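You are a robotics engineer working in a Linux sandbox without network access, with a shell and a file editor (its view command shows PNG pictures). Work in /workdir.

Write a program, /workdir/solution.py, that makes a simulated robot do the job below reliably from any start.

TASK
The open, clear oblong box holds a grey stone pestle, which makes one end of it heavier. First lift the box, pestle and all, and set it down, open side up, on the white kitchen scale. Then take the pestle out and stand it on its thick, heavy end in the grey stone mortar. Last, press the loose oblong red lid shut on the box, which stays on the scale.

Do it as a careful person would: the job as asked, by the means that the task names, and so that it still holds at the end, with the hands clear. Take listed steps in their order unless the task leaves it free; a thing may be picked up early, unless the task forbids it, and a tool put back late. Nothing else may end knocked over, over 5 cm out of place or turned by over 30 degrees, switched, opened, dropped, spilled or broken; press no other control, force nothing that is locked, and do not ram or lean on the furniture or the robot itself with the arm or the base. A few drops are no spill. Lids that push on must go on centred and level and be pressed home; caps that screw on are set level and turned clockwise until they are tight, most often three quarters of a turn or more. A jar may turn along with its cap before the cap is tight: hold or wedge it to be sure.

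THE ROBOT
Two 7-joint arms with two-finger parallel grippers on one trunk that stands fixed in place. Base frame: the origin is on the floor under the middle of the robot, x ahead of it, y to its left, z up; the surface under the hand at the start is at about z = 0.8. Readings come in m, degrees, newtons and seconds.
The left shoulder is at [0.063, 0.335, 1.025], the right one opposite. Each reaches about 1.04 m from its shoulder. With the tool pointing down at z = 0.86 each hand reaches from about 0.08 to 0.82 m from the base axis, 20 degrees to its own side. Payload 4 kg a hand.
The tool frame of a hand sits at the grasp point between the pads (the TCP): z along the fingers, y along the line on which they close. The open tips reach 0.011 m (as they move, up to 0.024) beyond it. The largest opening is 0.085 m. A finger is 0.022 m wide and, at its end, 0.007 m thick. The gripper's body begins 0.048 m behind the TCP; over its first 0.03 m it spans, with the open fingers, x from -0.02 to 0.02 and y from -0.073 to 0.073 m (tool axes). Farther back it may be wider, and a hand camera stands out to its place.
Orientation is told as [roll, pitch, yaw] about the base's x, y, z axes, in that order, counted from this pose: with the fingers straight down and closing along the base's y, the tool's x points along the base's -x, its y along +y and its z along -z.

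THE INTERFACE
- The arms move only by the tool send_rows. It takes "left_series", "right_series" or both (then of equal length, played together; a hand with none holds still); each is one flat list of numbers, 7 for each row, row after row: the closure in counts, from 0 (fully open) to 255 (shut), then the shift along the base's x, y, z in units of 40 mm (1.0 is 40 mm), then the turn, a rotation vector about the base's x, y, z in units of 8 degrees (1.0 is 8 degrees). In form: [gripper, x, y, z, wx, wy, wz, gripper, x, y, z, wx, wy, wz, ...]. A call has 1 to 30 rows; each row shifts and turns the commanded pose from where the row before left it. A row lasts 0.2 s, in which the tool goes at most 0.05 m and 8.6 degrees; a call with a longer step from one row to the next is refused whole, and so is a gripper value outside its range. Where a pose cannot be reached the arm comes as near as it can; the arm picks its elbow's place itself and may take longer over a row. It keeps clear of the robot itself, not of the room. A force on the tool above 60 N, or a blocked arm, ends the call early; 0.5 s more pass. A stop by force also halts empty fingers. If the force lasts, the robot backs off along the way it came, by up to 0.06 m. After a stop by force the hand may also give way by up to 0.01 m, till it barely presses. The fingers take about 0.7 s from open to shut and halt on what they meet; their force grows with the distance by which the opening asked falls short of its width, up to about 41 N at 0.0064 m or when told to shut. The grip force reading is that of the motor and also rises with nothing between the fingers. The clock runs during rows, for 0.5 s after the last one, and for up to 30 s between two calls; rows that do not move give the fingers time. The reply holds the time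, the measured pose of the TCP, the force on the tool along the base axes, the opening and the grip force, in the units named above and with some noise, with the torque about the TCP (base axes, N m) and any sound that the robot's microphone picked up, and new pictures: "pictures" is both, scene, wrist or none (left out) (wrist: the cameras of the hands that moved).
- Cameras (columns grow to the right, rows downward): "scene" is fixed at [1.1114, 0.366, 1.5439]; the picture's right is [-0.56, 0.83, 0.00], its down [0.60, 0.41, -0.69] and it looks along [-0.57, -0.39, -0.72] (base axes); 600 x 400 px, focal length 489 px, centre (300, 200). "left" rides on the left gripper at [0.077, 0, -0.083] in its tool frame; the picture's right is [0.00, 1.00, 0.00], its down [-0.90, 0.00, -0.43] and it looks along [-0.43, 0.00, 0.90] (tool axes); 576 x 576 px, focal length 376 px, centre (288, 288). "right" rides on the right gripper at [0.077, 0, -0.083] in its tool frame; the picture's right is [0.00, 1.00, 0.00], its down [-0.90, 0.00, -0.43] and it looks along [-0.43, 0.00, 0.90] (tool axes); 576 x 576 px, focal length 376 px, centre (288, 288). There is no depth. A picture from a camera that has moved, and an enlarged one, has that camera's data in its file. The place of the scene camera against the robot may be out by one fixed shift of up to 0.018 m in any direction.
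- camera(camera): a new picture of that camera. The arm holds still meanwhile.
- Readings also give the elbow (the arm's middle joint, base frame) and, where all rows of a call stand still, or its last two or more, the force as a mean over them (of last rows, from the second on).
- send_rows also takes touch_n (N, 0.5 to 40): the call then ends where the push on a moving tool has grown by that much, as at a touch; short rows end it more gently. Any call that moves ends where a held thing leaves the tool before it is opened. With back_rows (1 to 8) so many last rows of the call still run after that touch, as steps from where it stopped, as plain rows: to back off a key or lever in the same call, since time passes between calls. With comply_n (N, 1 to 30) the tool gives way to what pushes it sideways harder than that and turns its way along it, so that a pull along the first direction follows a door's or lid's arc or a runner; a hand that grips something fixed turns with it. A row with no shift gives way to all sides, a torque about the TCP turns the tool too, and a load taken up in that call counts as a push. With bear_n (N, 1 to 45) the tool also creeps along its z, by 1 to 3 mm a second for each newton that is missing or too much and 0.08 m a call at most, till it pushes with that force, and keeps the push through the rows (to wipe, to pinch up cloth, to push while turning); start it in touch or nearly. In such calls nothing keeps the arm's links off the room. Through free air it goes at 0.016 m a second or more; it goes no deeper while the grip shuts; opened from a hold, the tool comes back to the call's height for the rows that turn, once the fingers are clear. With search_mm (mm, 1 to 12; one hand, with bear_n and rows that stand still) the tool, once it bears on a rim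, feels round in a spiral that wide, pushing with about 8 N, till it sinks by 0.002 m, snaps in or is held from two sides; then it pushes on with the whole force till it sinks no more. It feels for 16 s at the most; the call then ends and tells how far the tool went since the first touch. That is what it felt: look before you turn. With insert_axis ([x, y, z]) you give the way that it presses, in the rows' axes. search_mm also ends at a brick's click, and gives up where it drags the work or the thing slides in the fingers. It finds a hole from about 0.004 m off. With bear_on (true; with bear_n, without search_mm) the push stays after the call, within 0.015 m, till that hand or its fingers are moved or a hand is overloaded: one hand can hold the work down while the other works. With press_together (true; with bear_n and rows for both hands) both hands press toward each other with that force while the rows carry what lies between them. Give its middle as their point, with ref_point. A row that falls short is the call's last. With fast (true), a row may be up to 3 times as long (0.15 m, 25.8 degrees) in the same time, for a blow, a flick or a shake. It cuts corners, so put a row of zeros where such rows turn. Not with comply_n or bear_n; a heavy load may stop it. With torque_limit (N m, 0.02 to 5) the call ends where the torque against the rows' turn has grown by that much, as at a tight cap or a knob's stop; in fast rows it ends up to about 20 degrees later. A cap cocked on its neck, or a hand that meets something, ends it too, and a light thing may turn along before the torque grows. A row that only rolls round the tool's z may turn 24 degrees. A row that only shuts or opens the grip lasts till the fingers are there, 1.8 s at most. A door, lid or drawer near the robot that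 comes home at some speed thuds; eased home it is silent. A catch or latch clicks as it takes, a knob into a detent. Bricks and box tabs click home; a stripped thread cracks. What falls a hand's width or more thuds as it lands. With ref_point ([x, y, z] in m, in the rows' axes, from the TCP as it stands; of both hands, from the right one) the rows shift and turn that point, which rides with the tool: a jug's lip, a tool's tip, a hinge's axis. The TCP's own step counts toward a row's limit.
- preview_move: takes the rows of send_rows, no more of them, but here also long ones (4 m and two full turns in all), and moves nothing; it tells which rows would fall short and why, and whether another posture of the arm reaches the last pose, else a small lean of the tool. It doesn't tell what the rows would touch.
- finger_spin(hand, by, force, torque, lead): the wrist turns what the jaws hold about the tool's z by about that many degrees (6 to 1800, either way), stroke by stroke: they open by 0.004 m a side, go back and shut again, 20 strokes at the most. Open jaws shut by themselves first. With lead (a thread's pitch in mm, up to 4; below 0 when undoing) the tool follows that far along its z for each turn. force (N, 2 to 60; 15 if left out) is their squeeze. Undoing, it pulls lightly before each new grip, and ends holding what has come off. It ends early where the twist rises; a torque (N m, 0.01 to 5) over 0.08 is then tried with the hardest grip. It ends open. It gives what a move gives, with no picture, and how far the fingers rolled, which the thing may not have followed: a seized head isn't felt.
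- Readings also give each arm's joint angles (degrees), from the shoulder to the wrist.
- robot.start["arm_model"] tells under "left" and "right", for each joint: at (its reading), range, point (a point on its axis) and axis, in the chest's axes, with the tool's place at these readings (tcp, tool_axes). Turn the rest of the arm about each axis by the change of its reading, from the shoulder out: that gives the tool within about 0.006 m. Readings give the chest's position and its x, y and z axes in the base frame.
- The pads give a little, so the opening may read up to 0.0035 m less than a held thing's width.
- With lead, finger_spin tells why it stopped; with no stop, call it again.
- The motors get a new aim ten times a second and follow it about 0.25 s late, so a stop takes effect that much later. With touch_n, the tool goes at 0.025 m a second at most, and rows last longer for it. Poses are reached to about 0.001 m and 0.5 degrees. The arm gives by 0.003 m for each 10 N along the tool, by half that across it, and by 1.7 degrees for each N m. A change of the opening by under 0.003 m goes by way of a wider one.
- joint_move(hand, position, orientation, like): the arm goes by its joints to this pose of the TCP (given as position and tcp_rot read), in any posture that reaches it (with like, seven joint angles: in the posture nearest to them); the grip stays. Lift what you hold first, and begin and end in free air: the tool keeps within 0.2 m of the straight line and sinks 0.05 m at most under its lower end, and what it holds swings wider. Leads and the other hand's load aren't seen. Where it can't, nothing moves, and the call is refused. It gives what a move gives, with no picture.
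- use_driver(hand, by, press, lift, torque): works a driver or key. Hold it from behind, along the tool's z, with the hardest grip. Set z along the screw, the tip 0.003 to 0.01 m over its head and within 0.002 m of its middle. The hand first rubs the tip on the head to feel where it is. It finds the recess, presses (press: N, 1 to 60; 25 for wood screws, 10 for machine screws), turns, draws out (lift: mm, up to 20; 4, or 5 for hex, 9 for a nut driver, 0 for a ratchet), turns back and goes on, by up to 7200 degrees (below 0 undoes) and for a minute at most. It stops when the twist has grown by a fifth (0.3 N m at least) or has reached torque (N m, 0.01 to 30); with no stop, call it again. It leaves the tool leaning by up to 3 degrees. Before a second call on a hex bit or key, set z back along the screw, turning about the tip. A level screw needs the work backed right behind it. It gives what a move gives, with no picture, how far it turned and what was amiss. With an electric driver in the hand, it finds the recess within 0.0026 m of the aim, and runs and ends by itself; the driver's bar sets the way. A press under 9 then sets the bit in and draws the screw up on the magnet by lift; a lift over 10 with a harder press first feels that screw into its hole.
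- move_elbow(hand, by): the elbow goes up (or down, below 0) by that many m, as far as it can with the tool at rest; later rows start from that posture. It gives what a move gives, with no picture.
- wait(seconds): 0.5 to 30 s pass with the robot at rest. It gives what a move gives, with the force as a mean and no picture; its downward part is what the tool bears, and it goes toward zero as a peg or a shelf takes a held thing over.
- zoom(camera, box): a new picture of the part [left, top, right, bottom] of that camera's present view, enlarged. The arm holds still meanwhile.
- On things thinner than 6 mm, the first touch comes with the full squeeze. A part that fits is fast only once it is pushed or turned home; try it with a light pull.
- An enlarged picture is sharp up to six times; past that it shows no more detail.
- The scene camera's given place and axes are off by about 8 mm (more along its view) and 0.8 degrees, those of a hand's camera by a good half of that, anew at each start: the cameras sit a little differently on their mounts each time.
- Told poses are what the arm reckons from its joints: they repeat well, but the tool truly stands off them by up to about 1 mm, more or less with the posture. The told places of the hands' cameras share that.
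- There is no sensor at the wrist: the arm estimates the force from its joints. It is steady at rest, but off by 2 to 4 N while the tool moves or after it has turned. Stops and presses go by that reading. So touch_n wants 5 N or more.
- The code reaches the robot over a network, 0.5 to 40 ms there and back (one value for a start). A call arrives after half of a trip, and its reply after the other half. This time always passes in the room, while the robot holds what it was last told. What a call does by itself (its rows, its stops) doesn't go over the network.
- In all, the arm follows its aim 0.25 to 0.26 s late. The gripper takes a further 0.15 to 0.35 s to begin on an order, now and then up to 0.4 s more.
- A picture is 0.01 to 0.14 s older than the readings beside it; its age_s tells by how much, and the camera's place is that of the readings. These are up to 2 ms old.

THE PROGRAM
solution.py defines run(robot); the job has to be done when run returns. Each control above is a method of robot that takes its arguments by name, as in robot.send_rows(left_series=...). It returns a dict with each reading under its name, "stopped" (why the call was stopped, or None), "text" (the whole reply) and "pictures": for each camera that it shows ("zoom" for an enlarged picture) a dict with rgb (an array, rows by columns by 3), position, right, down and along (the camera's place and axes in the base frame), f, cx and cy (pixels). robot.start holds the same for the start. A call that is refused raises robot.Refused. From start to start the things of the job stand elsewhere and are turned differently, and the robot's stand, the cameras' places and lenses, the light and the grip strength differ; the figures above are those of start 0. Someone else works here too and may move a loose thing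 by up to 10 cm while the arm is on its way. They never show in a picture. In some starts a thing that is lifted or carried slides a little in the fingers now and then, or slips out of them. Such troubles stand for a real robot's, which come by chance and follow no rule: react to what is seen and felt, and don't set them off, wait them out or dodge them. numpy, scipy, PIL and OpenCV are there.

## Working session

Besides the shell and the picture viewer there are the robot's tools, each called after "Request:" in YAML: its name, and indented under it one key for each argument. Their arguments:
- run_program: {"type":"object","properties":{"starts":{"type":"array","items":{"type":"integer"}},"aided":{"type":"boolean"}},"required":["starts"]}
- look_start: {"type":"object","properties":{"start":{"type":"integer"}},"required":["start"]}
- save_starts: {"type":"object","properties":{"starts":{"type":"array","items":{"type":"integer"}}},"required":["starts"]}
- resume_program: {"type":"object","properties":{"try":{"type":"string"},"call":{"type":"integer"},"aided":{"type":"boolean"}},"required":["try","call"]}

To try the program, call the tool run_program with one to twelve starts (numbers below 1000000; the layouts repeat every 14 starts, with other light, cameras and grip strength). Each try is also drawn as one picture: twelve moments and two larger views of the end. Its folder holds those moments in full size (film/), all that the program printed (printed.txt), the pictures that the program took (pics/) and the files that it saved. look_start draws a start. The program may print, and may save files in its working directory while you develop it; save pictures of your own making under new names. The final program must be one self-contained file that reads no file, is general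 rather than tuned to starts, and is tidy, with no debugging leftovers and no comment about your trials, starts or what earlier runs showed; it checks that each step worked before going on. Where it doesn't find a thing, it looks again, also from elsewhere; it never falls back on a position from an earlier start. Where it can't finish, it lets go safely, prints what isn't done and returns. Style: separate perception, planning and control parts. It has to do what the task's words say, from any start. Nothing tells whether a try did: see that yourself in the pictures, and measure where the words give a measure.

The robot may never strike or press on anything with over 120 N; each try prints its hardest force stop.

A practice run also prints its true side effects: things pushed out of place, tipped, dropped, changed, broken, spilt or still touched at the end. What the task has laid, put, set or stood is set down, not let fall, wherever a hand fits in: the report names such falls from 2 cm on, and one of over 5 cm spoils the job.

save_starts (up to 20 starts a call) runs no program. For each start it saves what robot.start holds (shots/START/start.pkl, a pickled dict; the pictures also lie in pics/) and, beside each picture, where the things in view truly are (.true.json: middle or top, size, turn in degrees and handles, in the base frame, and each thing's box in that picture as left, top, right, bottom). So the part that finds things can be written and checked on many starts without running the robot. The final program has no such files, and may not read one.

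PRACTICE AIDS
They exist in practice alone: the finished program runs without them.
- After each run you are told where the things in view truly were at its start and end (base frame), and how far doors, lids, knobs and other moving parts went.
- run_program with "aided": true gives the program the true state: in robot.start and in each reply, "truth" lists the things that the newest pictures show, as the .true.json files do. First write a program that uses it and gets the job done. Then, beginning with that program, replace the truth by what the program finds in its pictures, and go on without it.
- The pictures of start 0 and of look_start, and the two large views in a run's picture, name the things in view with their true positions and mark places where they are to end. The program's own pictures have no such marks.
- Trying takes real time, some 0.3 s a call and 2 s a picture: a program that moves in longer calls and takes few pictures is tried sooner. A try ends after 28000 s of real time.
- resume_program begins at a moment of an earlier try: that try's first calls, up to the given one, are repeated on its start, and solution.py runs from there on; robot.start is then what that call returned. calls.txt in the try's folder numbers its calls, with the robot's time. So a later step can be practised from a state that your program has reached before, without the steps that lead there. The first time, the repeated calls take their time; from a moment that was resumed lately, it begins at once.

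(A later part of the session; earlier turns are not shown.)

```bash
cd /workdir && cat runs/028_start200/out.txt | tail -120
```

```text
0s #1   route right 2/80 cost 2.57 (0.8s)
0s #1   route right 8/12 cost 1.18 (0.1s)
0s #1   route left 3/8 cost 0.88 (0.0s)
20s #16 calibrate [ 0.5 -3.7 -3.2] [-0.6  -0.04  0.  ] 0.7997 (2.9s)
20s #16   route right 4/80 cost 0.11 (0.5s)
29s #22 see scale [ 0.5791 -0.0427  0.8177] yaw -45.3 tilt 0.0  err [-1.2 -0.4 -0.3] -0.3 true tilt None  (0.2s)
29s #22   route right 28/80 cost 0.87 (0.7s)
38s #28 see mortar [ 0.9934 -0.1106  0.8897] yaw 0.0 tilt 0.0  err [-0.6 -1.6 -0.3] 0.0 true tilt None far (0.2s)
38s #28   route right 43/80 cost 0.30 (0.6s)
45s #34 see mortar [ 0.9937 -0.1099  0.8897] yaw 0.0 tilt 0.0  err [-0.3 -0.9 -0.3] 0.0 true tilt 0  (0.1s)
45s #34   route right 28/80 cost 0.78 (0.8s)
53s #40 see box [0.717  0.1533 0.8604] yaw 39.8 tilt 0.0  err [ 0.  -1.7 -0.1] -1.2 true tilt 0 far (8.0s)
53s #40   route right 28/80 cost 0.59 (0.8s)
68s #46 see box [0.7167 0.1538 0.8604] yaw 40.4 tilt 0.0  err [-0.3 -1.2 -0.1] -0.6 true tilt 0  (2.5s)
68s #46 see pestle [0.7172 0.1527 0.843 ] yaw -130.4 tilt 18.6  err [ 0.2 -0.3  0. ] -0.4 true tilt 18  (0.8s)
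68s #46   route right 3/80 cost 0.09 (0.9s)
78s #52 see scale [ 0.579  -0.0424  0.8177] yaw -45.3 tilt 0.0  err [-1.2 -0.1 -0.3] -0.3 true tilt None  (0.1s)
78s #52   route left 10/24 cost 3.38 (0.7s)
78s #52   route left 6/12 cost 2.72 (0.1s)
78s #52   route right 4/8 cost 0.54 (0.0s)
106s #68 calibrate [ 2.  -3.2  1.2] [ 0.04  0.25 -0.23] 0.7982 (3.1s)
116s #70 box_onto_scale: the left hand fell 0.033 m, 0 degrees short
116s #70   route left 5/80 cost 0.45 (0.8s)
126s #76 see box [0.7164 0.1549 0.8604] yaw 41.1 tilt 0.0  err [-0.6 -0.1 -0.1] 0.1 true tilt 0  (1.7s)
126s #76 see pestle [0.7138 0.1506 0.8427] yaw -130.8 tilt 19.2  err [-3.2 -2.4 -0.3] -0.8 true tilt 18  (0.7s)
126s #76   route left 5/80 cost 0.05 (0.8s)
135s #82 see scale [ 0.5791 -0.0423  0.8162] yaw -44.3 tilt 0.0  err [-1.2  0.  -1.8] 0.7 true tilt None  (0.1s)
135s #82   route left 11/24 cost 3.12 (0.7s)
143s #86 recheck box [0.7161 0.155  0.8589] yaw 41.4 tilt 0.0  err [-0.9  0.  -1.6] 0.4 true tilt 0
151s #89   feel 8 False [-0.1 -0.3 -0.2] F [-1.5 -0.1  0. ]
152s #90   shut 0.0067
154s #92 box_onto_scale: the box is not firmly in the fingers (opening 0.0000 m)
154s #92   route left 4/80 cost 0.31 (0.5s)
163s #100 see box [0.7022 0.161  0.8589] yaw 46.9 tilt 0.0  err [-1.8  0.  -1.6] 0.9 true tilt 0  (1.7s)
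163s #100 see pestle [0.7023 0.1597 0.8411] yaw -123.9 tilt 19.1  err [-0.7 -0.3 -1.9] 0.1 true tilt 18  (0.6s)
163s #100   route left 4/80 cost 0.10 (0.5s)
172s #106 see scale [ 0.579  -0.0418  0.8162] yaw -44.3 tilt 0.0  err [-1.3  0.4 -1.8] 0.7 true tilt None  (0.0s)
172s #106   route left 11/24 cost 9.55 (0.6s)
178s #110 recheck box [0.7024 0.1615 0.8589] yaw 46.9 tilt 0.0  err [-1.6  0.5 -1.6] 0.9 true tilt 0
186s #113   feel 8 False [-0.1  0.2  0. ] F [ 1.4  2.  -0.8]
187s #114   shut 0.0067
194s #117   feel 14 False [ 0.2 -1.5  6.8] F [-2.8 -1.2  5.1]
195s #118 STEP box_onto_scale False
195s #118   route right 3/80 cost 0.45 (0.6s)
195s #118   route left 7/8 cost 0.62 (0.0s)
207s #126 see box [ 0.5901 -0.0552  0.8769] yaw 106.0 tilt 0.0  err [-0.9 -0.2 -1.6] 0.0 true tilt 0  (3.8s)
207s #126 see pestle [ 0.5916 -0.0555  0.8601] yaw -65.0 tilt 18.0  err [-0.4  0.5 -0.9] 0.0 true tilt 18  (1.4s)
207s #126 STEP box_onto_scale True
207s #126   route right 43/80 cost 0.27 (0.7s)
220s #132 see mortar [ 0.9952 -0.11    0.8882] yaw 0.0 tilt 0.0  err [ 1.2 -1.  -1.8] 0.0 true tilt 0  (0.1s)
220s #132   route right 3/80 cost 0.11 (0.6s)
226s #138 see pestle [ 0.5925 -0.0557  0.8597] yaw -65.5 tilt 18.1  err [ 0.5  0.3 -1.3] -0.5 true tilt 18  (1.0s)
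226s #138   route right 0/1 cost 1.89 (0.2s)
237s #142   feel 8 False [-0.4  0.7  1.2] F [ 1.4 -0.6  3.1]
239s #143   shut 0.028
241s #144   route right 12/24 cost 1.35 (0.2s)
256s #148    stop send_rows row 24 (right hand): the force on the tool changed by as much as was asked; the commanded
256s #148   feel 9 True [ 0.7 -0.  24.3] F [ 0.1 -0.3 -0.3]
261s #151 STEP pestle_into_mortar False
261s #151   route right 52/80 cost 0.44 (0.6s)
272s #160 see mortar [ 0.9958 -0.1091  0.8882] yaw 0.0 tilt 0.0  err [ 1.8 -0.1 -1.8] 0.0 true tilt 0  (0.1s)
272s #160 see pestle NONE  (0.5s)
272s #160   route right 52/80 cost 1.11 (0.7s)
279s #166 see pestle NONE far (0.6s)
279s #166   route right 67/80 cost 1.65 (0.6s)
288s #172 see pestle NONE far (0.4s)
288s #172   route right 66/80 cost 1.64 (0.7s)
296s #178 see pestle NONE far (1.0s)
296s #178   route right 76/80 cost 1.66 (0.7s)
304s #184 see pestle [1.13   0.3881 0.82  ] yaw 70.3 tilt 6.5  err [140.  497.1 -79. ] 74.3 true tilt 93 far (1.2s)
304s #184   route left 68/80 cost 3.35 (0.6s)
304s #184   route right 5/8 cost 0.52 (0.0s)
320s #192 see pestle [1.1205 0.3709 0.8292] yaw -96.6 tilt 12.2  err [130.5 479.9 -69.8] 87.4 true tilt 93  (1.4s)
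320s #192 pestle_into_mortar: it is out of reach
320s #192   route right 52/80 cost 0.65 (0.7s)
320s #192   route left 5/8 cost 0.57 (0.0s)
336s #199 see mortar [ 0.9952 -0.1089  0.8882] yaw 0.0 tilt 0.0  err [ 1.2  0.1 -1.8] 0.0 true tilt 0  (0.1s)
336s #199   route left 68/80 cost 3.59 (0.6s)
336s #199   route right 5/8 cost 0.54 (0.0s)
349s #206 see pestle [1.0753 0.484  0.8137] yaw -172.8 tilt 18.3  err [ 85.3 593.  -85.3] 11.2 true tilt 93  (0.9s)
349s #206   route left 68/80 cost 2.82 (0.5s)
358s #212 see pestle [1.0066 0.5982 0.8158] yaw 157.9 tilt 1.2  err [ 16.6 707.2 -83.2] -18.1 true tilt 93  (1.4s)
358s #212   route left 44/80 cost 0.96 (0.6s)
367s #218 see pestle [1.019  0.5971 0.8157] yaw -14.1 tilt 7.7  err [ 29.  706.1 -83.3] -10.1 true tilt 93  (1.1s)
367s #218 pestle_into_mortar: it is out of reach
367s #218   route right 52/80 cost 0.65 (0.7s)
367s #218   route left 5/8 cost 0.55 (0.0s)
380s #225 see mortar [ 0.996  -0.1089  0.8882] yaw 0.0 tilt 0.0  err [ 2.   0.1 -1.8] 0.0 true tilt 0  (0.1s)
380s #225   route left 44/80 cost 2.39 (0.6s)
380s #225   route right 5/8 cost 0.54 (0.0s)
392s #232 see pestle [1.0174 0.5972 0.8183] yaw 151.4 tilt 2.2  err [ 27.4 706.2 -80.7] -24.6 true tilt 93  (1.1s)
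392s #232 pestle_into_mortar: it is out of reach
392s #232   route right 52/80 cost 0.66 (0.7s)
392s #232   route left 5/8 cost 0.56 (0.0s)
406s #239 see mortar [ 0.9962 -0.1093  0.8882] yaw 0.0 tilt 0.0  err [ 2.2 -0.3 -1.8] 0.0 true tilt 0  (0.1s)
406s #239   route left 44/80 cost 2.32 (0.6s)
406s #239   route right 5/8 cost 0.54 (0.0s)
418s #246 see pestle [1.0286 0.5902 0.8184] yaw -21.6 tilt 6.3  err [ 38.6 699.2 -80.6] -17.6 true tilt 93  (1.1s)
418s #246 pestle_into_mortar: it is out of reach
418s #246   route right 52/80 cost 0.66 (0.6s)
418s #246   route left 5/8 cost 0.56 (0.0s)
431s #253 see mortar [ 0.9948 -0.109   0.8882] yaw 0.0 tilt 0.0  err [ 0.8  0.  -1.8] 0.0 true tilt 0  (0.1s)
431s #253   route left 44/80 cost 2.47 (0.5s)
431s #253   route right 5/8 cost 0.54 (0.0s)
442s #260 see pestle [1.0257 0.5939 0.8139] yaw -21.9 tilt 13.5  err [ 35.7 702.9 -85.1] -17.9 true tilt 93  (1.2s)
442s #260 pestle_into_mortar: it is out of reach
442s #260   route right 52/80 cost 0.65 (0.4s)
442s #260   route left 5/8 cost 0.57 (0.0s)
457s #267 see mortar [ 0.9948 -0.109   0.8882] yaw 0.0 tilt 0.0  err [ 0.8 -0.  -1.8] 0.0 true tilt 0  (0.1s)
457s #267   route left 44/80 cost 2.52 (0.4s)
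457s #267   route right 5/8 cost 0.54 (0.0s)
469s #274 see pestle [1.0262 0.5941 0.8145] yaw -19.7 tilt 11.7  err [ 36.2 703.1 -84.5] -15.7 true tilt 93  (1.5s)
469s #274 pestle_into_mortar: it is out of reach
469s #274 Not done: standing the pestle in the mortar; pressing the lid shut on the box
```

```bash
cd /workdir && cat src/e2_job.py
```

```text
def check_hold(hand, name, thinnest, thickest):
    if not thinnest < hand.width < thickest:
        raise Trouble(f"the {name} is not firmly in the fingers (opening {hand.width:.4f} m)")


def put_back(hand, path, posture=None):
    """Lowers what the hand still holds to where it was picked up; path is (at it, lifted)."""
    pick, lifted = path
    if hand.width > 0.004:
        if level_gap(hand.pose, pick) > 0.015:
            hand.move(raised(hand.aimed, max(0, lifted[2, 3] - hand.aimed[2, 3])), slack=0.03)
            if posture is not None:
                hand.go(posture, 0)
            hand.move(lifted, speed=0.12)
        hand.feel(pick, 9)
    hand.grip(hand.width + 0.016)


class Job:
    """The steps of the job. Each looks first, and returns True if it sees that it is done."""

    def __init__(self, robot):
        self.place = Workplace(robot)
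        self.things = self.place.things
        self.lid_home = None
        self.nudges = 0
        self.pressed = False

    def get_bearings(self):
        self.place.glance()
        self.place.locate("scale")
        self.place.locate("mortar")
        return True

    def box_onto_scale(self):
        place = self.place
        box = place.locate("box")
        self.things["pestle"] = self.things.get("pestle", box)
        pestle = place.locate("pestle")
        if on_scale(box, self.things["scale"]):
            return True
        scale = place.locate("scale")
        options, costs = box_options(place.hands, box, pestle, scale, self.things["mortar"],
                                     place.obstacles("mortar"), place.floor)
        paths = [box_path(box, spot, box_grip(box, pestle, flip), place.floor) for spot, flip in options]
        route = best_route(place.hands, paths, costs + crowding(paths, place.obstacles("mortar")))
        place.check_camera(route.hand)
        hand = place.take_up(route)
        spot, flip = options[route.index]
        grip = box_grip(box, pestle, flip)

        hand.move(looking_at(box[:3, 3], 0.24, box @ grip), slack=0.03)
        seen = find_box([hand.view()], box, 0.02, scale)
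        if seen is None or level_gap(seen, box) > 0.01:
            raise Trouble("the box is not where it was")
        _, pick, lifted, over, down, _ = box_path(like(seen, box), spot, grip, place.floor)
        hand.grip(0.022)
        hand.move(raised(pick, 0.055))
        if hand.feel(pick, 8) and apart(hand.pose, pick)[0] > 0.01:
            raise Trouble("the fingers met something on their way down the box's wall")
        try:
            hand.grip(0)
            check_hold(hand, "box", 0.004, 0.012)
            hand.move(lifted, speed=0.1)
            check_hold(hand, "box", 0.004, 0.0082)
            hand.move(over, speed=0.15)
            hand.feel(raised(down, -0.002), 14)
        except Trouble:
            put_back(hand, (pick, lifted))
            raise
        hand.grip(0.022)
        self.things.update(box=spot, pestle=spot @ np.linalg.inv(box) @ pestle)
        return False

    def pestle_into_mortar(self):
        place = self.place
        mortar, pestle = place.locate("mortar"), place.locate("pestle")
        if stands_in(pestle, mortar):
            return True
        grips = pestle_grips(pestle)
        picks = [pestle_pick_path(pestle @ grip, place.floor) for grip in grips]
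        stands = pestle_stand_paths(grips[0], mortar, place.floor)
        obstacles = place.obstacles("mortar")
        stand_costs = crowding(stands, obstacles)
        route = best_route(place.hands, picks, crowding(picks, obstacles), then=(stands, stand_costs))
        hand = place.take_up(route)
        _, facing, pick, lifted = picks[route.index]
        hand.grip(0.043)
        hand.move(facing, pick @ shift(z=-0.035))
        if hand.feel(pick, 8) and apart(hand.pose, pick)[0] > 0.008:
            hand.move(facing)
            raise Trouble("the fingers met something on their way to the pestle")
        posture = None
        try:
            hand.grip(0)
            check_hold(hand, "pestle", 0.015, 0.04)
            hand.move(lifted, speed=0.15)
            check_hold(hand, "pestle", 0.015, 0.04)
            posture = hand.posture
            route = best_route([hand], stands, stand_costs)
            hand.go(route.posture, place.floor)
            check_hold(hand, "pestle", 0.015, 0.04)
            _, over, down, _, _ = stands[route.index]
            hand.move(over, speed=0.12)
            touched = hand.feel(raised(down, -0.012), 9)
            check_hold(hand, "pestle", 0.015, 0.04)
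            if not touched or hand.pose[2, 3] > down[2, 3] + 0.035:
                raise Trouble("the pestle did not come down on the mortar's floor")
        except Trouble:
            put_back(hand, (pick, lifted), posture)
            raise
        hand.grip(hand.width + 0.008)
        hand.grip(0.055)
        self.things["pestle"] = down @ np.linalg.inv(grips[0])
        hand.move(hand.aimed @ shift(z=-0.09), speed=0.07, slack=0.03)
        return False

    def lid_onto_box(self):
        place = self.place
        lid, box = place.locate("lid"), self.things["box"]
        if seated(lid, box):
            return True
        if level_gap(lid, box) < 0.04 and lid[2, 3] > box[2, 3] - 0.01:
            if tilt(lid) > 2.5 and self.nudges < 2:
                self.nudges += 1
                self.nudge(lid)
            else:
                self.carry_lid(lid, self.lid_home, onto_box=False)
            return False
        if self.lid_home is None:
            self.lid_home = levelled(lid, place.counter + LID_HEIGHT)
        self.nudges = 0
        self.carry_lid(lid, raised(place.locate("box"), LID_ON_RIM), onto_box=True)
        return False

    def carry_lid(self, lid, seat, onto_box):
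        place = self.place
        lying = tilt(lid) < 3 and abs(lid[2, 3] - place.counter - LID_HEIGHT) < 0.004
        if lying:
            lid = levelled(lid, place.counter + LID_HEIGHT)
        grips, costs = lid_options()
        options = [(grip, seat @ spin("z", turn)) for grip in grips for turn in (0, 180)]
        paths = [lid_path(lid, seat, grip, place.floor) for grip, seat in options]
        obstacles = place.obstacles("mortar", "pestle")
        costs = (np.repeat(costs, 2) + crowding(paths, place.obstacles("mortar", "pestle", "box"))
                 + [crowding([path[4:]], obstacles, lid_balls(grip))[0] + apart(path[4], path[5])[1] / 90
                    + 2 * apart(path[4], path[5])[0] for path, (grip, _) in zip(paths, options)])
        route = best_route(place.hands, paths, costs)
        place.check_camera(route.hand)
        hand = place.take_up(route)
        grip, seat = options[route.index]
        see_seat, see_lid = paths[route.index][1:3]

        if onto_box:
            views = []
            for step in (-0.015, 0.015):
                hand.move(see_seat @ shift(y=step))
                views.append(hand.view())
            box = find_box(views, raised(seat, -LID_ON_RIM), 0.02, self.things["scale"])
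            if box is None or level_gap(box, seat) > 0.01:
                raise Trouble("the box is not where it was")
            self.things["box"] = box
            seat = raised(like(box, seat), LID_ON_RIM)
        hand.grip(0.024)
        hand.move(see_lid)
        lid = follow_lid(hand.view(), lid, LEVEL)
        if lid is None:
            raise Trouble("the lid is not where it was")
        pick, lifted = lid_path(lid, seat, grip, place.floor)[3:5]
        hand.move(raised(pick, 0.014))
        hand.settle()
        hand.feel(raised(hand.aimed, -0.016), 6)
        try:
            hand.grip(0)
            check_hold(hand, "lid", 0.009, 0.015)
            held = follow_lid(hand.view(), lid, LEVEL)
            if held is None:
                raise Trouble("the lid does not show in the fingers")
            over, down = lid_path(held, seat, np.linalg.inv(held) @ hand.pose, place.floor)[5:]
            hand.move(lifted, over)
            check_hold(hand, "lid", 0.009, 0.015)
            hand.settle()
            self.things["lid"] = seat
            hand.move(raised(hand.aimed, down[2, 3] - over[2, 3]), speed=0.04)
        except Trouble:
            put_back(hand, (pick, lifted))
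            raise
        hand.grip(0.02)

    def nudge(self, lid):
        paths = nudge_paths(lid, self.place.floor)
        route = best_route(self.place.hands, paths, np.resize([0, 0.5, 0.5], len(paths)))
        hand = self.place.take_up(route)
        _, start, end = paths[route.index]
        hand.grip(0)
        hand.move(raised(start, 0.035))
        hand.feel(start, 6)
        hand.follow([end], 0.015)
        hand.move(start)

    def press_lid(self):
        place = self.place
        if not self.lid_onto_box():
            self.pressed = False
            return False
        lid = self.things["lid"]
        if self.pressed:
            if level_gap(lid, pan(self.things["scale"])) > 0.04:
                raise Trouble("the box has slid toward the scale's edge")
            return True
        paths = press_paths(lid, place.floor)
        route = best_route(place.hands, paths, crowding(paths, place.obstacles("mortar", "pestle")))
        hand = place.take_up(route)
        touch = paths[route.index][1]
        hand.grip(0)
        hand.move(raised(touch, 0.012))
        self.pressed = hand.feel(raised(touch, -0.025), 38) and apart(hand.pose, touch)[0] < 0.012
        return False

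    def achieve(self, step, attempts):
        """Repeats a step till it sees that it is done."""
        for _ in range(attempts):
            try:
                if step():
                    return True
            except Trouble as trouble:
                print(f"{step.__name__}: {trouble}")
        return False

    def withdraw(self):
        for hand in self.place.hands:
            try:
                hand.rise(self.place.floor)
            except Trouble as trouble:
                print(f"Withdrawing: {trouble}")


def run(robot):
    job = Job(robot)
    steps = [(job.get_bearings, 2, "finding the scale and the mortar"),
             (job.box_onto_scale, 7, "setting the box on the scale"),
             (job.pestle_into_mortar, 7, "standing the pestle in the mortar"),
             (job.press_lid, 16, "pressing the lid shut on the box")]
    while steps and job.achieve(*steps[0][:2]):
        steps.pop(0)
    job.withdraw()
    print("Not done: " + "; ".join(step[2] for step in steps) if steps else "The job is done.")
```

```bash
cd /workdir && cat src/e1_workplace.py src/d_control.py
```

```text
Sight = namedtuple("Sight", "views cloud target time")


class Workplace:
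    """What the robot has seen of the counter, and the looks that keep that up to date."""

    def __init__(self, robot):
        self.link = Link(robot)
        self.hands = [Hand(self.link, side) for side in ("left", "right")]
        self.counter = 0.8
        self.middle = np.array([0.6, 0.0, self.counter])
        self.things = {}
        self.haunts = []
        self.clutter = np.empty((0, 3))
        self.sight = None

    @property
    def floor(self):
        """The height above which a hand moves freely."""
        return self.counter + 0.2

    def obstacles(self, *names):
        """Points on the tall clutter that was seen, and on these things of the job."""
        points = self.clutter
        for haunt in self.haunts:
            points = points[np.linalg.norm(points[:, :2] - haunt[:2, 3], axis=1) > 0.1]
        shapes = {"box": rim_stretches()[0][:, ::4].reshape(-1, 3),
                  "mortar": oblong(0.125, 0.125, 0.0625),
                  "pestle": np.outer(np.linspace(-0.085, 0.085, 18), [1, 0, 0])}
        return np.vstack([points] + [apply(self.things[name], shapes[name]) for name in names])

    def park(self, hand):
        if not hand.parked:
            hand.go(best_route([hand], parking_paths(hand.arm)).posture, self.floor)
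            hand.parked = True

    def take_up(self, route):
        """Gets the other hand out of the way and this one to the start of its route."""
        for other in self.hands:
            if other is not route.hand:
                self.park(other)
        route.hand.parked = False
        route.hand.go(route.posture, self.floor)
        return route.hand

    def glance(self):
        """Notes where the fixed camera shows the lid and the scale, roughly."""
        for _ in range(2):
            views = [View(self.link.call("camera", camera="scene")["pictures"]["scene"])]
            found = {"lid": find_lid(views, self.counter + LID_HEIGHT),
                     "scale": find_scale(views, self.counter)}
            self.things.update({name: pose for name, pose in found.items() if pose is not None})
            if self.things:
                self.middle[:2] = next(iter(self.things.values()))[:2, 3]
                return
            for hand in self.hands:
                self.park(hand)

    def check_camera(self, hand):
        """Finds out, once, how the hand's camera sits on its mount."""
        outward = (self.middle - hand.arm.shoulder) * [1, 1, 0]
        for reach in (0.64, 0.72, 0.55):
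            if hand.mount is not None:
                return
            spot = self.middle - unit(outward) * (np.linalg.norm(outward) - reach)
            try:
                paths = calibration_paths(spot)
                route = best_route([hand], paths)
                self.take_up(route).grip(FULL_OPENING)
                pictures = []
                for pose in paths[route.index]:
                    hand.move(pose)
                    pictures.append(hand.picture())
                hand.mount, self.counter = calibrate(pictures, spot)
            except Trouble as trouble:
                print(f"Checking the {hand.side} camera: {trouble}")
        if hand.mount is None:
            raise Trouble(f"the {hand.side} camera could not be checked")

    def look(self, target, distance, slant=0):
        """Two views of the target from side by side, and the points that they show."""
        last = self.sight
        if (last and last.time == self.link.readings["time"]
                and np.linalg.norm(last.target - np.r_[target, distance]) < 0.04):
            return last
        paths, costs = stereo_paths(target, distance, slant, self.floor)
        route = best_route(self.hands, paths, costs, fresh_camera=2)
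        if route.hand.mount is None:
            self.check_camera(route.hand)
            route = best_route([route.hand], paths, costs)
        hand = self.take_up(route)
        if hand.closure:
            hand.grip(FULL_OPENING)
        views = [hand.view()]
        hand.move(paths[route.index][1], slack=0.03)
        views.append(hand.view())
        cloud = stereo(*views, self.counter)
        self.clutter = thinned(np.vstack([self.clutter, cloud[cloud[:, 2] > self.counter + 0.05, :3]]), 0.005)
        self.sight = Sight(views, cloud, np.r_[target, distance], self.link.readings["time"])
        return self.sight

    def recognise(self, name, sight, hint, reach):
        if name == "scale":
            return find_scale(sight.views, self.counter)
        if name == "lid":
            return find_lid(sight.views, max(hint[2, 3], self.counter + LID_HEIGHT))
        if name == "mortar":
            return find_mortar(sight.cloud, self.counter)
        if name == "box":
            return find_box(sight.views, hint, reach, self.things["scale"])
        return find_pestle(sight.cloud, sight.views[0].pose[:3, 3], hint, reach,
                           self.things["scale"], find_mortar(sight.cloud, self.counter))

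    def search(self, name):
        """Looks from high up where the thing was last seen, then all round that place."""
        centre = self.things[name][:3, 3] if name in self.things else self.middle
        turns = bearing(centre) + np.array([0, -60, 60, -120, 120, 180])
        for spot in [centre] + [apply(shift(*centre) @ spin("z", turn), [0.2, 0, 0]) for turn in turns]:
            try:
                pose = self.recognise(name, self.look(spot, 0.52), shift(*spot), 0.28)
            except Trouble as trouble:
                print(f"Looking for the {name}: {trouble}")
                continue
            if pose is not None:
                self.things[name] = pose
                return
        raise Trouble(f"the {name} is nowhere in sight")

    def locate(self, name):
        """The thing's pose, from a close look; it is searched for if it is not where it was."""
        for slant in (0, 15, 30):
            if name not in self.things:
                self.search(name)
            hint = self.things[name]
            steep = name == "mortar" or name == "pestle" and hint[2, 0] < -0.6
            pose = self.recognise(name, self.look(hint[:3, 3], 0.31, 35 if steep else slant), hint, 0.11)
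            if pose is None:
                self.search(name)
                continue
            self.things[name] = pose
            self.haunts.append(pose)
            if level_gap(pose, hint) < 0.06:
                return pose
        raise Trouble(f"the {name} does not show clearly")


# ======================================================================================
# Control
# ======================================================================================

FULL_OPENING = 0.0853


class Link:
    """The robot and its latest readings."""

    def __init__(self, robot):
        self.robot = robot
        self.readings = dict(robot.start)

    def call(self, name, **arguments):
        try:
            reply = getattr(self.robot, name)(**arguments)
        except self.robot.Refused as refusal:
            raise Trouble(f"{name} was refused: {refusal}") from refusal
        self.readings.update(reply)
        return reply


class Hand:
    """One arm with its gripper and its camera."""

    def __init__(self, link, side):
        self.link, self.side = link, side
        self.arm = Arm(link.robot.start, side)
        self.closure = 0
        self.mount = None
        self.parked = False
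        self.aimed = self.pose

    def reading(self, name):
        return np.array(self.link.readings[f"{self.side}_{name}"])

    @property
    def pose(self):
        return shift(*self.reading("position")) @ spin("xyz", self.reading("tcp_rot")) @ TOOL_DOWN

    @property
    def posture(self):
        return self.reading("joint angles")

    @property
    def width(self):
        return float(self.reading("grip_width"))

    @property
    def handicap(self):
        """What it costs to turn to this hand."""
        return 0.3 * self.parked + 0.3 * (self.mount is None)

    def send(self, rows, **options):
        series = [float(value) for row in rows for value in row]
        return self.link.call("send_rows", **{f"{self.side}_series": series}, **options)

    def grip(self, opening):
        self.closure = round(255 * (1 - min(opening, FULL_OPENING) / FULL_OPENING))
        self.send([[self.closure, 0, 0, 0, 0, 0, 0]])

    def rows(self, poses, speed):
        """Rows through the poses in straight lines, easing into and out of each."""
        rows, start = [], self.aimed
        for end in poses:
            offset, turn = difference(start, end)
            distance, angle = apart(start, end)
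            length = max(distance / (0.2 * speed), angle / 8, 1e-6)
            if length > 2:
                count = int(np.ceil(length)) + 1
                shares = np.r_[0.5, np.ones(count - 2), 0.5]
            else:
                shares = np.ones(int(np.ceil(length)))
            for share in shares / shares.sum():
                rows.append([self.closure, *(share * offset / 0.04), *(share * turn / 8)])
            start = end
        return rows

    def follow(self, poses, speed, **options):
        """Goes through the poses in straight lines; returns why it was stopped, if it was."""
        rows = self.rows(poses, speed)
        for first in range(0, len(rows), 30):
            stopped = self.send(rows[first:first + 30], **options)["stopped"]
            if stopped:
                self.aimed = self.pose
                return stopped
        self.aimed = poses[-1]
        return None

    def move(self, *poses, speed=0.2, slack=0.01):
        """Goes through the poses in free air, and checks that it got there."""
        stopped = self.follow(poses, speed)
        if stopped:
            raise Trouble(f"the {self.side} hand was {stopped}")
        distance, angle = apart(self.pose, poses[-1])
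        if distance > slack or angle > 4:
            self.aimed = self.pose
            raise Trouble(f"the {self.side} hand fell {distance:.3f} m, {angle:.0f} degrees short")

    def settle(self):
        """Takes up what the tool stands off the pose that it was sent to."""
        self.move(self.aimed @ np.linalg.inv(self.pose) @ self.aimed)

    def feel(self, pose, force):
        """Creeps toward the pose; tells whether a touch of that force ended the way."""
        return bool(self.follow([pose], 0.022, touch_n=force))

    def rise(self, floor):
        """Goes straight up till all of the hand is above the floor."""
        goal = overhead(self.aimed, floor)
        if apart(goal, self.aimed)[0] > 0.005 and self.follow([goal], 0.15):
            self.move(goal, speed=0.1, slack=0.05)

    def go(self, posture, floor):
        """Goes to the posture by its joints, with the hand above the floor."""
        self.rise(floor)
        for hop in self.arm.transit(self.posture, posture, floor):
            self.hop(hop)

    def hop(self, posture, splits=2):
        pose = self.arm.forward(posture[None])[0][0]
        angles = Rotation.from_matrix((pose @ TOOL_DOWN)[:3, :3]).as_euler("xyz", degrees=True)
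        try:
            reply = self.link.call("joint_move", hand=self.side, position=pose[:3, 3].tolist(),
                                   orientation=angles.tolist(), like=posture.tolist())
        except Trouble:
            if not splits:
                raise
            self.hop((self.posture + posture) / 2, splits - 1)
            self.hop(posture, splits - 1)
        else:
            self.aimed = self.pose if reply["stopped"] else pose
            if reply["stopped"]:
                raise Trouble(f"the {self.side} hand was stopped: {reply['stopped']}")

    def picture(self):
        self.link.call("wait", seconds=0.5)
        return self.link.call("camera", camera=self.side)["pictures"][self.side]

    def view(self):
        return View(self.picture(), self.mount, self.width)
```

```bash
cd /workdir && cat src/b2_stereo.py src/c2_paths.py
```

```text
def stereo(first, second, counter):
    """The points above the counter that two views agree on, as rows of place and colour."""
    def mean(image):
        return cv2.blur(image, (7, 7))

    def normalised(view):
        image = blurred(view.grey, 0.6)
        image = image - mean(image)
        return image / np.sqrt(mean(image * image) + 9) * view.clear

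    eye = first.pose[:3, 3]
    drops = eye[2] - counter + 0.02, max(eye[2] - counter - 0.19, 0.12)
    sweep = second.project([first.at_height(first.lens[:2, 2], eye[2] - drop) for drop in drops])
    drops = 1 / np.linspace(*np.reciprocal(drops), int(np.linalg.norm(sweep[1] - sweep[0]) / 0.8) + 5)
    pattern, other = normalised(first), normalised(second)
    power = mean(pattern * pattern) + 0.05
    scores = []
    for height in eye[2] - drops:
        warp = first.homography(height) @ np.linalg.inv(second.homography(height))
        warped = cv2.warpPerspective(other, warp, pattern.shape[::-1])
        scores.append(mean(pattern * warped) / np.sqrt(power * (mean(warped * warped) + 0.05)))
    scores = np.array(scores)
    best = scores[1:-1].argmax(0) + 1
    peak = [np.take_along_axis(scores, best[None] + step, 0)[0] for step in (-1, 0, 1)]
    np.put_along_axis(scores, np.clip(best + np.arange(-3, 4)[:, None, None], 0, len(drops) - 1), 0, 0)
    sure = first.clear & (peak[1] > np.maximum(0.7, scores.max(0) + 0.1))
    levels = np.where(sure, best, -9).astype(np.int16)
    cv2.filterSpeckles(levels, -9, 40, 1)
    rows, columns = np.nonzero(levels > 0)
    drop = np.interp((best + summit(*peak))[rows, columns], np.arange(len(drops)), drops)
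    flat = drop[abs(eye[2] - drop - counter) < 0.008]
    if len(flat) > 3000:
        drop *= (eye[2] - counter) / np.median(flat)
    cloud = np.c_[first.at_height(np.c_[columns, rows], eye[2] - drop), first.rgb[rows, columns]]
    return cloud[cloud[:, 2] > counter + 0.008]


def thinned(points, cell):
    """One point for each cube of that size."""
    return points[np.unique(np.round(points[:, :3] / cell), axis=0, return_index=True)[1]]


def stone_points(cloud):
    colours = cloud[:, 3:]
    return thinned(cloud[np.ptp(colours, axis=1) < 0.3 * colours.max(1) + 8, :3], 0.003)


class Turned:
    """A shape turned about its z axis, given by (radius, height) points of its section."""

    CELL, HALF = 0.0005, 240

    def __init__(self, section):
        self.section = np.array(section)
        solid = np.zeros((2 * self.HALF, self.HALF), np.uint8)
        cv2.fillPoly(solid, [np.int32(np.round(self.section / self.CELL + [0, self.HALF]))], 1)
        self.field = self.CELL * (ndimage.distance_transform_edt(1 - solid)
                                  - ndimage.distance_transform_edt(solid) + solid)

    def distance(self, points, centres, axes):
        """From each point to the surface, less than 0 inside; also how far along the axis it is."""
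        offsets = points - centres[..., None, :]
        along = (offsets * axes[..., None, :]).sum(-1)
        radius = np.sqrt(np.maximum((offsets ** 2).sum(-1) - along ** 2, 0))
        cells = [along / self.CELL + self.HALF, radius / self.CELL]
        return ndimage.map_coordinates(self.field, cells, order=1, mode="nearest"), along

    def merit(self, points, centres, axes):
        """Counts the points on the surface, less those just off it."""
        gaps = abs(self.distance(points, centres, axes)[0])
        return (gaps < 0.0025).sum(-1) - 0.5 * ((gaps > 0.004) & (gaps < 0.012)).sum(-1)

    def settle(self, points, centre, axis, upright=False):
        """The centre and the axis nearby that put the surface through the points."""
        def placed(values):
            return centre + values[:3], axis if upright else unit(axis + values[3:] / 0.05)

        points = points[abs(self.distance(points, centre, axis)[0]) < 0.015]
        values = np.zeros(6)
        for softness in (0.003, 0.001):
            values = least_squares(lambda v: np.r_[self.distance(points, *placed(v))[0], 0.01 * v],
                                   values, loss="arctan", f_scale=softness, max_nfev=30).x
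        return placed(values)


PESTLE_HALF = 0.0755
PESTLE = Turned([(0, -PESTLE_HALF), (0.006, -PESTLE_HALF), (0.009, -0.069), (0.0102, -0.02),
                 (0.0108, -0.003), (0.0125, 0.01), (0.0195, 0.052), (0.0158, 0.07),
                 (0.011, PESTLE_HALF), (0, PESTLE_HALF)])
MORTAR_HEIGHT, MORTAR_DEPTH, MORTAR_RADIUS = 0.09, 0.066, 0.0575
MORTAR = Turned([(0, -0.066), (0.032, -0.066), (0.048, -0.043), (0.05, 0), (0.0535, 0.003),
                 (0.0575, 0.004), (0.0615, 0.003), (0.065, 0), (0.063, -0.05), (0.045, -0.09),
                 (0, -0.09)])
UP = np.array([0.0, 0.0, 1.0])


def find_mortar(cloud, counter):
    """The mortar's pose, in the middle of its rim, or None."""
    points = stone_points(cloud)
    height = counter + MORTAR_HEIGHT
    rim = points[abs(points[:, 2] - height) < 0.008]
    if len(rim) < 60:
        return None
    random = np.random.default_rng(0)
    spokes = MORTAR_RADIUS * unit(random.normal(size=(6000, 2)))
    cells, votes = np.unique(np.round((random.choice(rim, 6000)[:, :2] + spokes) / 0.008),
                             axis=0, return_counts=True)
    centres = np.insert(cells[np.argsort(-votes)[:40]] * 0.008, 2, height, axis=1)
    centre = centres[MORTAR.merit(points, centres, UP).argmax()]
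    centre = MORTAR.settle(points, centre, UP, upright=True)[0]
    gaps, level = MORTAR.distance(points, centre, UP)
    on = abs(gaps) < 0.003
    sectors = np.unique(bearing((points[on & (level > -0.005)] - centre).T) // 20)
    whole = len(sectors) >= 11 and (on & (level < -0.015)).sum() > 100
    return shift(*centre[:2], height) if whole and abs(centre[2] - height) < 0.01 else None


def rod_guesses(cores):
    """Centres and axes of pestle-long lines along which the points crowd."""
    ends = np.random.default_rng(0).choice(cores, (20000, 2))
    ends = ends[abs(np.linalg.norm(ends[:, 1] - ends[:, 0], axis=1) - 0.09) < 0.04]
    line = ends[:, :1] + np.linspace(0.1, 0.9, 9)[:, None] * (ends[:, 1:] - ends[:, :1])
    crowd = KDTree(cores).query_ball_point(line, 0.008, return_length=True)
    ends = ends[np.argsort(-np.sqrt(crowd).sum(1) - crowd.min(1))[:60]]
    axes = unit(ends[:, 1] - ends[:, 0])
    slides = np.linspace(-0.045, 0.045, 10)[:, None, None]
    return (ends.mean(1) + slides * axes).reshape(-1, 3), np.tile(axes, (len(slides), 1))


def find_pestle(cloud, eye, hint, reach, scale, mortar):
    """The pestle's pose within reach of the hint, with x toward its thick end, or None."""
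    points = stone_points(cloud)
    points = points[np.linalg.norm(points[:, :2] - hint[:2, 3], axis=1) < reach + PESTLE_HALF]
    on_scale = abs(apply(np.linalg.inv(scale), points)) < SCALE.max(0) + [0.01, 0.01, 0.008]
    points = points[~on_scale.all(1)]
    if mortar is not None:
        points = points[MORTAR.distance(points, mortar[:3, 3], UP)[0] > 0.005]
    if len(points) < 80:
        return None
    centres, axes = rod_guesses(points + 0.012 * unit(points - eye))
    guesses = [(centres[i], way * axes[i]) for way in (1, -1)
               for i in np.argsort(-PESTLE.merit(points, centres, way * axes))[:3]]
    fits = [PESTLE.settle(points, *guess) for guess in guesses + [(hint[:3, 3], hint[:3, 0])]]
    centre, axis = max(fits, key=lambda fit: PESTLE.merit(points, *fit))
    gaps, along = PESTLE.distance(points, centre, axis)
    slices = np.histogram(along[abs(gaps) < 0.0025], 15, (-PESTLE_HALF, PESTLE_HALF))[0]
    if (slices > 5).sum() < 9 or PESTLE.merit(points, centre, axis) < 180:
        return None
    return shift(*centre) @ spin("z", bearing(axis)) @ spin("y", -np.degrees(np.arcsin(axis[2])))


Route = namedtuple("Route", "cost hand index posture")


def best_route(hands, paths, extra=0, then=None, fresh_camera=0):
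    """The hand, the path and the first posture that cost least.

    `then` holds paths and their costs, one of which the same hand has to take afterwards;
    `fresh_camera` is the cost of a hand whose camera is not checked yet.
    """
    best = Route(np.inf, None, None, None)
    for hand in hands:
        costs, postures, _ = hand.arm.routes(paths, hand.posture)
        costs += extra + hand.handicap + fresh_camera * (hand.mount is None)
        if then:
            costs += (hand.arm.routes(then[0])[0] + then[1]).min()
        if costs.min() < best.cost:
            best = Route(costs.min(), hand, costs.argmin(), postures[costs.argmin()])
    if best.hand is None:
        raise Trouble("it is out of reach")
    return best


def crowding(paths, obstacles, balls=HAND_BALLS):
    """For each path, a cost that grows as the balls that ride on it pass close to obstacles."""
    paths = np.asarray(paths)
    starts, ends = paths[:, :-1].reshape(-1, 4, 4), paths[:, 1:].reshape(-1, 4, 4)
    poses = np.array([between(starts, ends, share) for share in np.linspace(0, 1, 6)])
    centres = balls[:, :3] @ np.swapaxes(poses[..., :3, :3], -1, -2) + poses[..., None, :3, 3]
    gaps = KDTree(obstacles).query(centres, distance_upper_bound=0.1)[0] - balls[:, 3]
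    gaps = gaps.reshape(6, len(paths), -1, len(balls)).min((0, 2))
    return 4 * (np.maximum(0, 1 - gaps / 0.03) ** 2).sum(1)


def overhead(pose, floor):
    """The pose, raised till all of the hand is above the floor."""
    return raised(pose, max(0, floor - apply(pose, HAND_OUTLINE)[:, 2].min()))


def parking_paths(arm):
    spot = shift(*arm.shoulder) @ shift(0.2, np.copysign(0.17, arm.shoulder[1]), 0.13)
    return [[spot @ aim(heading, 0)] for heading in range(0, 360, 45)]


def calibration_paths(spot):
    """Views of one spot from different sides and distances."""
    stations = ((0.3, -55, 0, 0), (0.45, 0, 18, 12), (0.31, 0, -18, -12), (0.45, 55, 0, 0))
    return [[looking_at(spot, distance, aim(heading, 0) @ spin("xyz", [roll, 9 + pitch, yaw]))
             for distance, yaw, pitch, roll in stations] for heading in range(0, 360, 30)]


def stereo_paths(target, distance, slant, floor):
    """Pairs of poses side by side that look at the target, best at that slant, and their costs."""
    step = shift(y=0.0075 + distance / 16)
    paths, costs = [], []
    for lean in (0, 15, 30, 45):
        for heading in bearing(target) + np.array([-35, 0, 35] if lean else [0]):
            for turn in range(0, 360, 45):
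                pose = looking_at(target, distance, aim(heading, lean) @ spin("yz", [9, turn]))
                pose = overhead(pose, floor)
                paths.append([pose @ np.linalg.inv(step), pose @ step])
                costs.append(abs(lean - slant) / 30 + 20 * apart(pose, looking_at(target, distance, pose))[0])
    return paths, np.array(costs)


def box_grip(box, pestle, flip):
    """The tool in the box's frame, astride the long wall by the pestle's weight and clear of it."""
    weight, thick_end = apply(np.linalg.inv(box) @ pestle, [[0.014, 0, 0], [0.05, 0, 0]])
    return shift(0.8 * weight[0], -np.copysign(0.041, thick_end[1]), -0.007) @ aim(flip, 0)


def box_path(box, spot, grip, floor):
    """Over the box, at it, lifted, over the spot, down on it, and clear again."""
    pick, place = box @ grip, spot @ grip
    height = pick[2, 3] + 0.056
    return [overhead(pick, floor), pick, raised(pick, 0.056), raised(place, height - place[2, 3]),
            place, overhead(place, floor)]


def pestle_grips(pestle):
    """The tool in the pestle's frame: from above if it lies, from any side if it is propped up."""
    propped = pestle[2, 0] < -0.6
    hold = shift(-0.035 if propped else -0.005) @ aim(0, 17) @ shift(z=-0.0115)
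    return [spin("x", roll) @ hold for roll in (range(0, 360, 20) if propped else [0])]


def pestle_pick_path(pick, floor):
    """Over the pestle, facing it, at it, and lifted."""
    facing = pick @ shift(z=-0.07)
    return [overhead(facing, floor), facing, pick, overhead(pick, floor + 0.02)]


def pestle_stand_paths(grip, mortar, floor):
    """For each heading: behind the mortar, over it, in it, backed off, and clear again."""
    paths = []
    for heading in range(0, 360, 15):
        upright = shift(z=PESTLE_HALF - MORTAR_DEPTH) @ spin("z", heading) @ spin("y", 90)
        place = mortar @ upright @ grip
        place[:2, 3] -= 0.008 * unit(place[:2, 2])
        back = place @ shift(z=-0.09)
        paths.append([overhead(back, floor), raised(place, MORTAR_DEPTH + 0.03), place, back,
                      overhead(back, floor)])
    return paths


def box_options(hands, box, pestle, scale, mortar, obstacles, floor):
    """Spots on the scale with ways to grip the box; the costs count the pestle's way out too."""
    grip = pestle_grips(pestle)[0]
    spots = [pan(scale) @ shift(z=BOX_HEIGHT) @ spin("z", yaw) for yaw in range(0, 360, 30)]
    picks = [pestle_pick_path(spot @ np.linalg.inv(box) @ pestle @ grip, floor) for spot in spots]
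    stands = pestle_stand_paths(grip, mortar, floor)
    onward = np.min([hand.arm.routes(picks)[0] + crowding(picks, obstacles) + hand.handicap
                     + (hand.arm.routes(stands)[0] + crowding(stands, obstacles)).min()
                     for hand in hands], axis=0)
    options = [(spot, flip) for spot in spots for flip in (0, 180)]
    return options, np.repeat(np.minimum(onward, 30), 2)


def pan(scale):
    """The middle of the scale's weighing surface, clear of its display and its key."""
    return scale @ shift(0.018)


def lid_options():
    """Ways to hold the lid, astride the raised rim of a short end, with the cost of each."""
    grips, costs = [], []
    for lean in (0, -10, 10, -20, 20, -30):
        depth = LID_RECESS - 0.011 * abs(np.sin(np.radians(lean)))
        for end in (0, 180):
            for heading in (90, 270):
                grips.append(spin("z", end) @ shift(0.079, 0, -depth) @ aim(heading, lean)
                             @ shift(z=-FINGER_TIP))
                costs.append(abs(lean) / 15 + abs(lean + 9) / 40)
    return grips, np.array(costs)


def lid_path(lid, seat, grip, floor):
    """Over the seat, viewing it, viewing the lid, at it, lifted, over the seat, and on it."""
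    pick, place = lid @ grip, seat @ grip
    rise = max(lid[2, 3], seat[2, 3]) + 0.025
    see_seat, see_lid = looking_at(seat[:3, 3], 0.22, place), looking_at(lid[:3, 3], 0.22, pick)
    return [overhead(see_seat, floor), see_seat, see_lid, pick, raised(pick, rise - lid[2, 3]),
            raised(place, rise - seat[2, 3]), place]


def lid_balls(grip):
    """Balls at the corners of the held lid, in the tool's frame."""
    corners = apply(np.linalg.inv(grip), oblong(0.15, 0.078, 0, -0.015)[::8])
    return np.insert(corners, 3, 0.012, axis=1)


def nudge_paths(lid, floor):
    """Pushes with shut fingers on the side of a cocked lid that hangs low."""
    sides = [(spin("z", turn), half) for turn, half in ((0, 0.0856), (90, 0.049), (180, 0.0856), (270, 0.049))]
    turn, half = min(sides, key=lambda side: (lid @ side[0])[2, 0])
    edge = lid @ turn @ shift(half + 0.007, 0, -0.012)
    level = shift(*edge[:3, 3]) @ spin("z", bearing(edge[:3, 0]))
    paths = []
    for heading in (90, 270):
        for lean in (0, -15, 15):
            start, end = (level @ shift(out) @ aim(heading, lean) @ shift(z=-FINGER_TIP)
                          for out in (0.008, -0.005))
            paths.append([overhead(start, floor), start, end])
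    return paths


def press_paths(lid, floor):
    """Down onto the middle of the lid with shut fingers."""
    spot = shift(*lid[:3, 3]) @ shift(z=FINGER_TIP - LID_RECESS)
    poses = [spot @ aim(heading, 0) for heading in range(0, 360, 45)]
    return [[overhead(pose, floor), pose] for pose in poses]


def on_scale(box, scale):
    return level_gap(box, pan(scale)) < 0.025 and abs(box[2, 3] - scale[2, 3] - BOX_HEIGHT) < 0.005


def stands_in(pestle, mortar):
    foot = apply(np.linalg.inv(mortar) @ pestle, [PESTLE_HALF, 0, 0])
    return pestle[2, 0] < -0.97 and np.linalg.norm(foot[:2]) < 0.035 and foot[2] < 0.015 - MORTAR_DEPTH


def seated(lid, box):
    return tilt(lid) < 2.5 and level_gap(lid, box) < 0.03 and abs(lid[2, 3] - box[2, 3] - LID_ON_RIM) < 0.003
```

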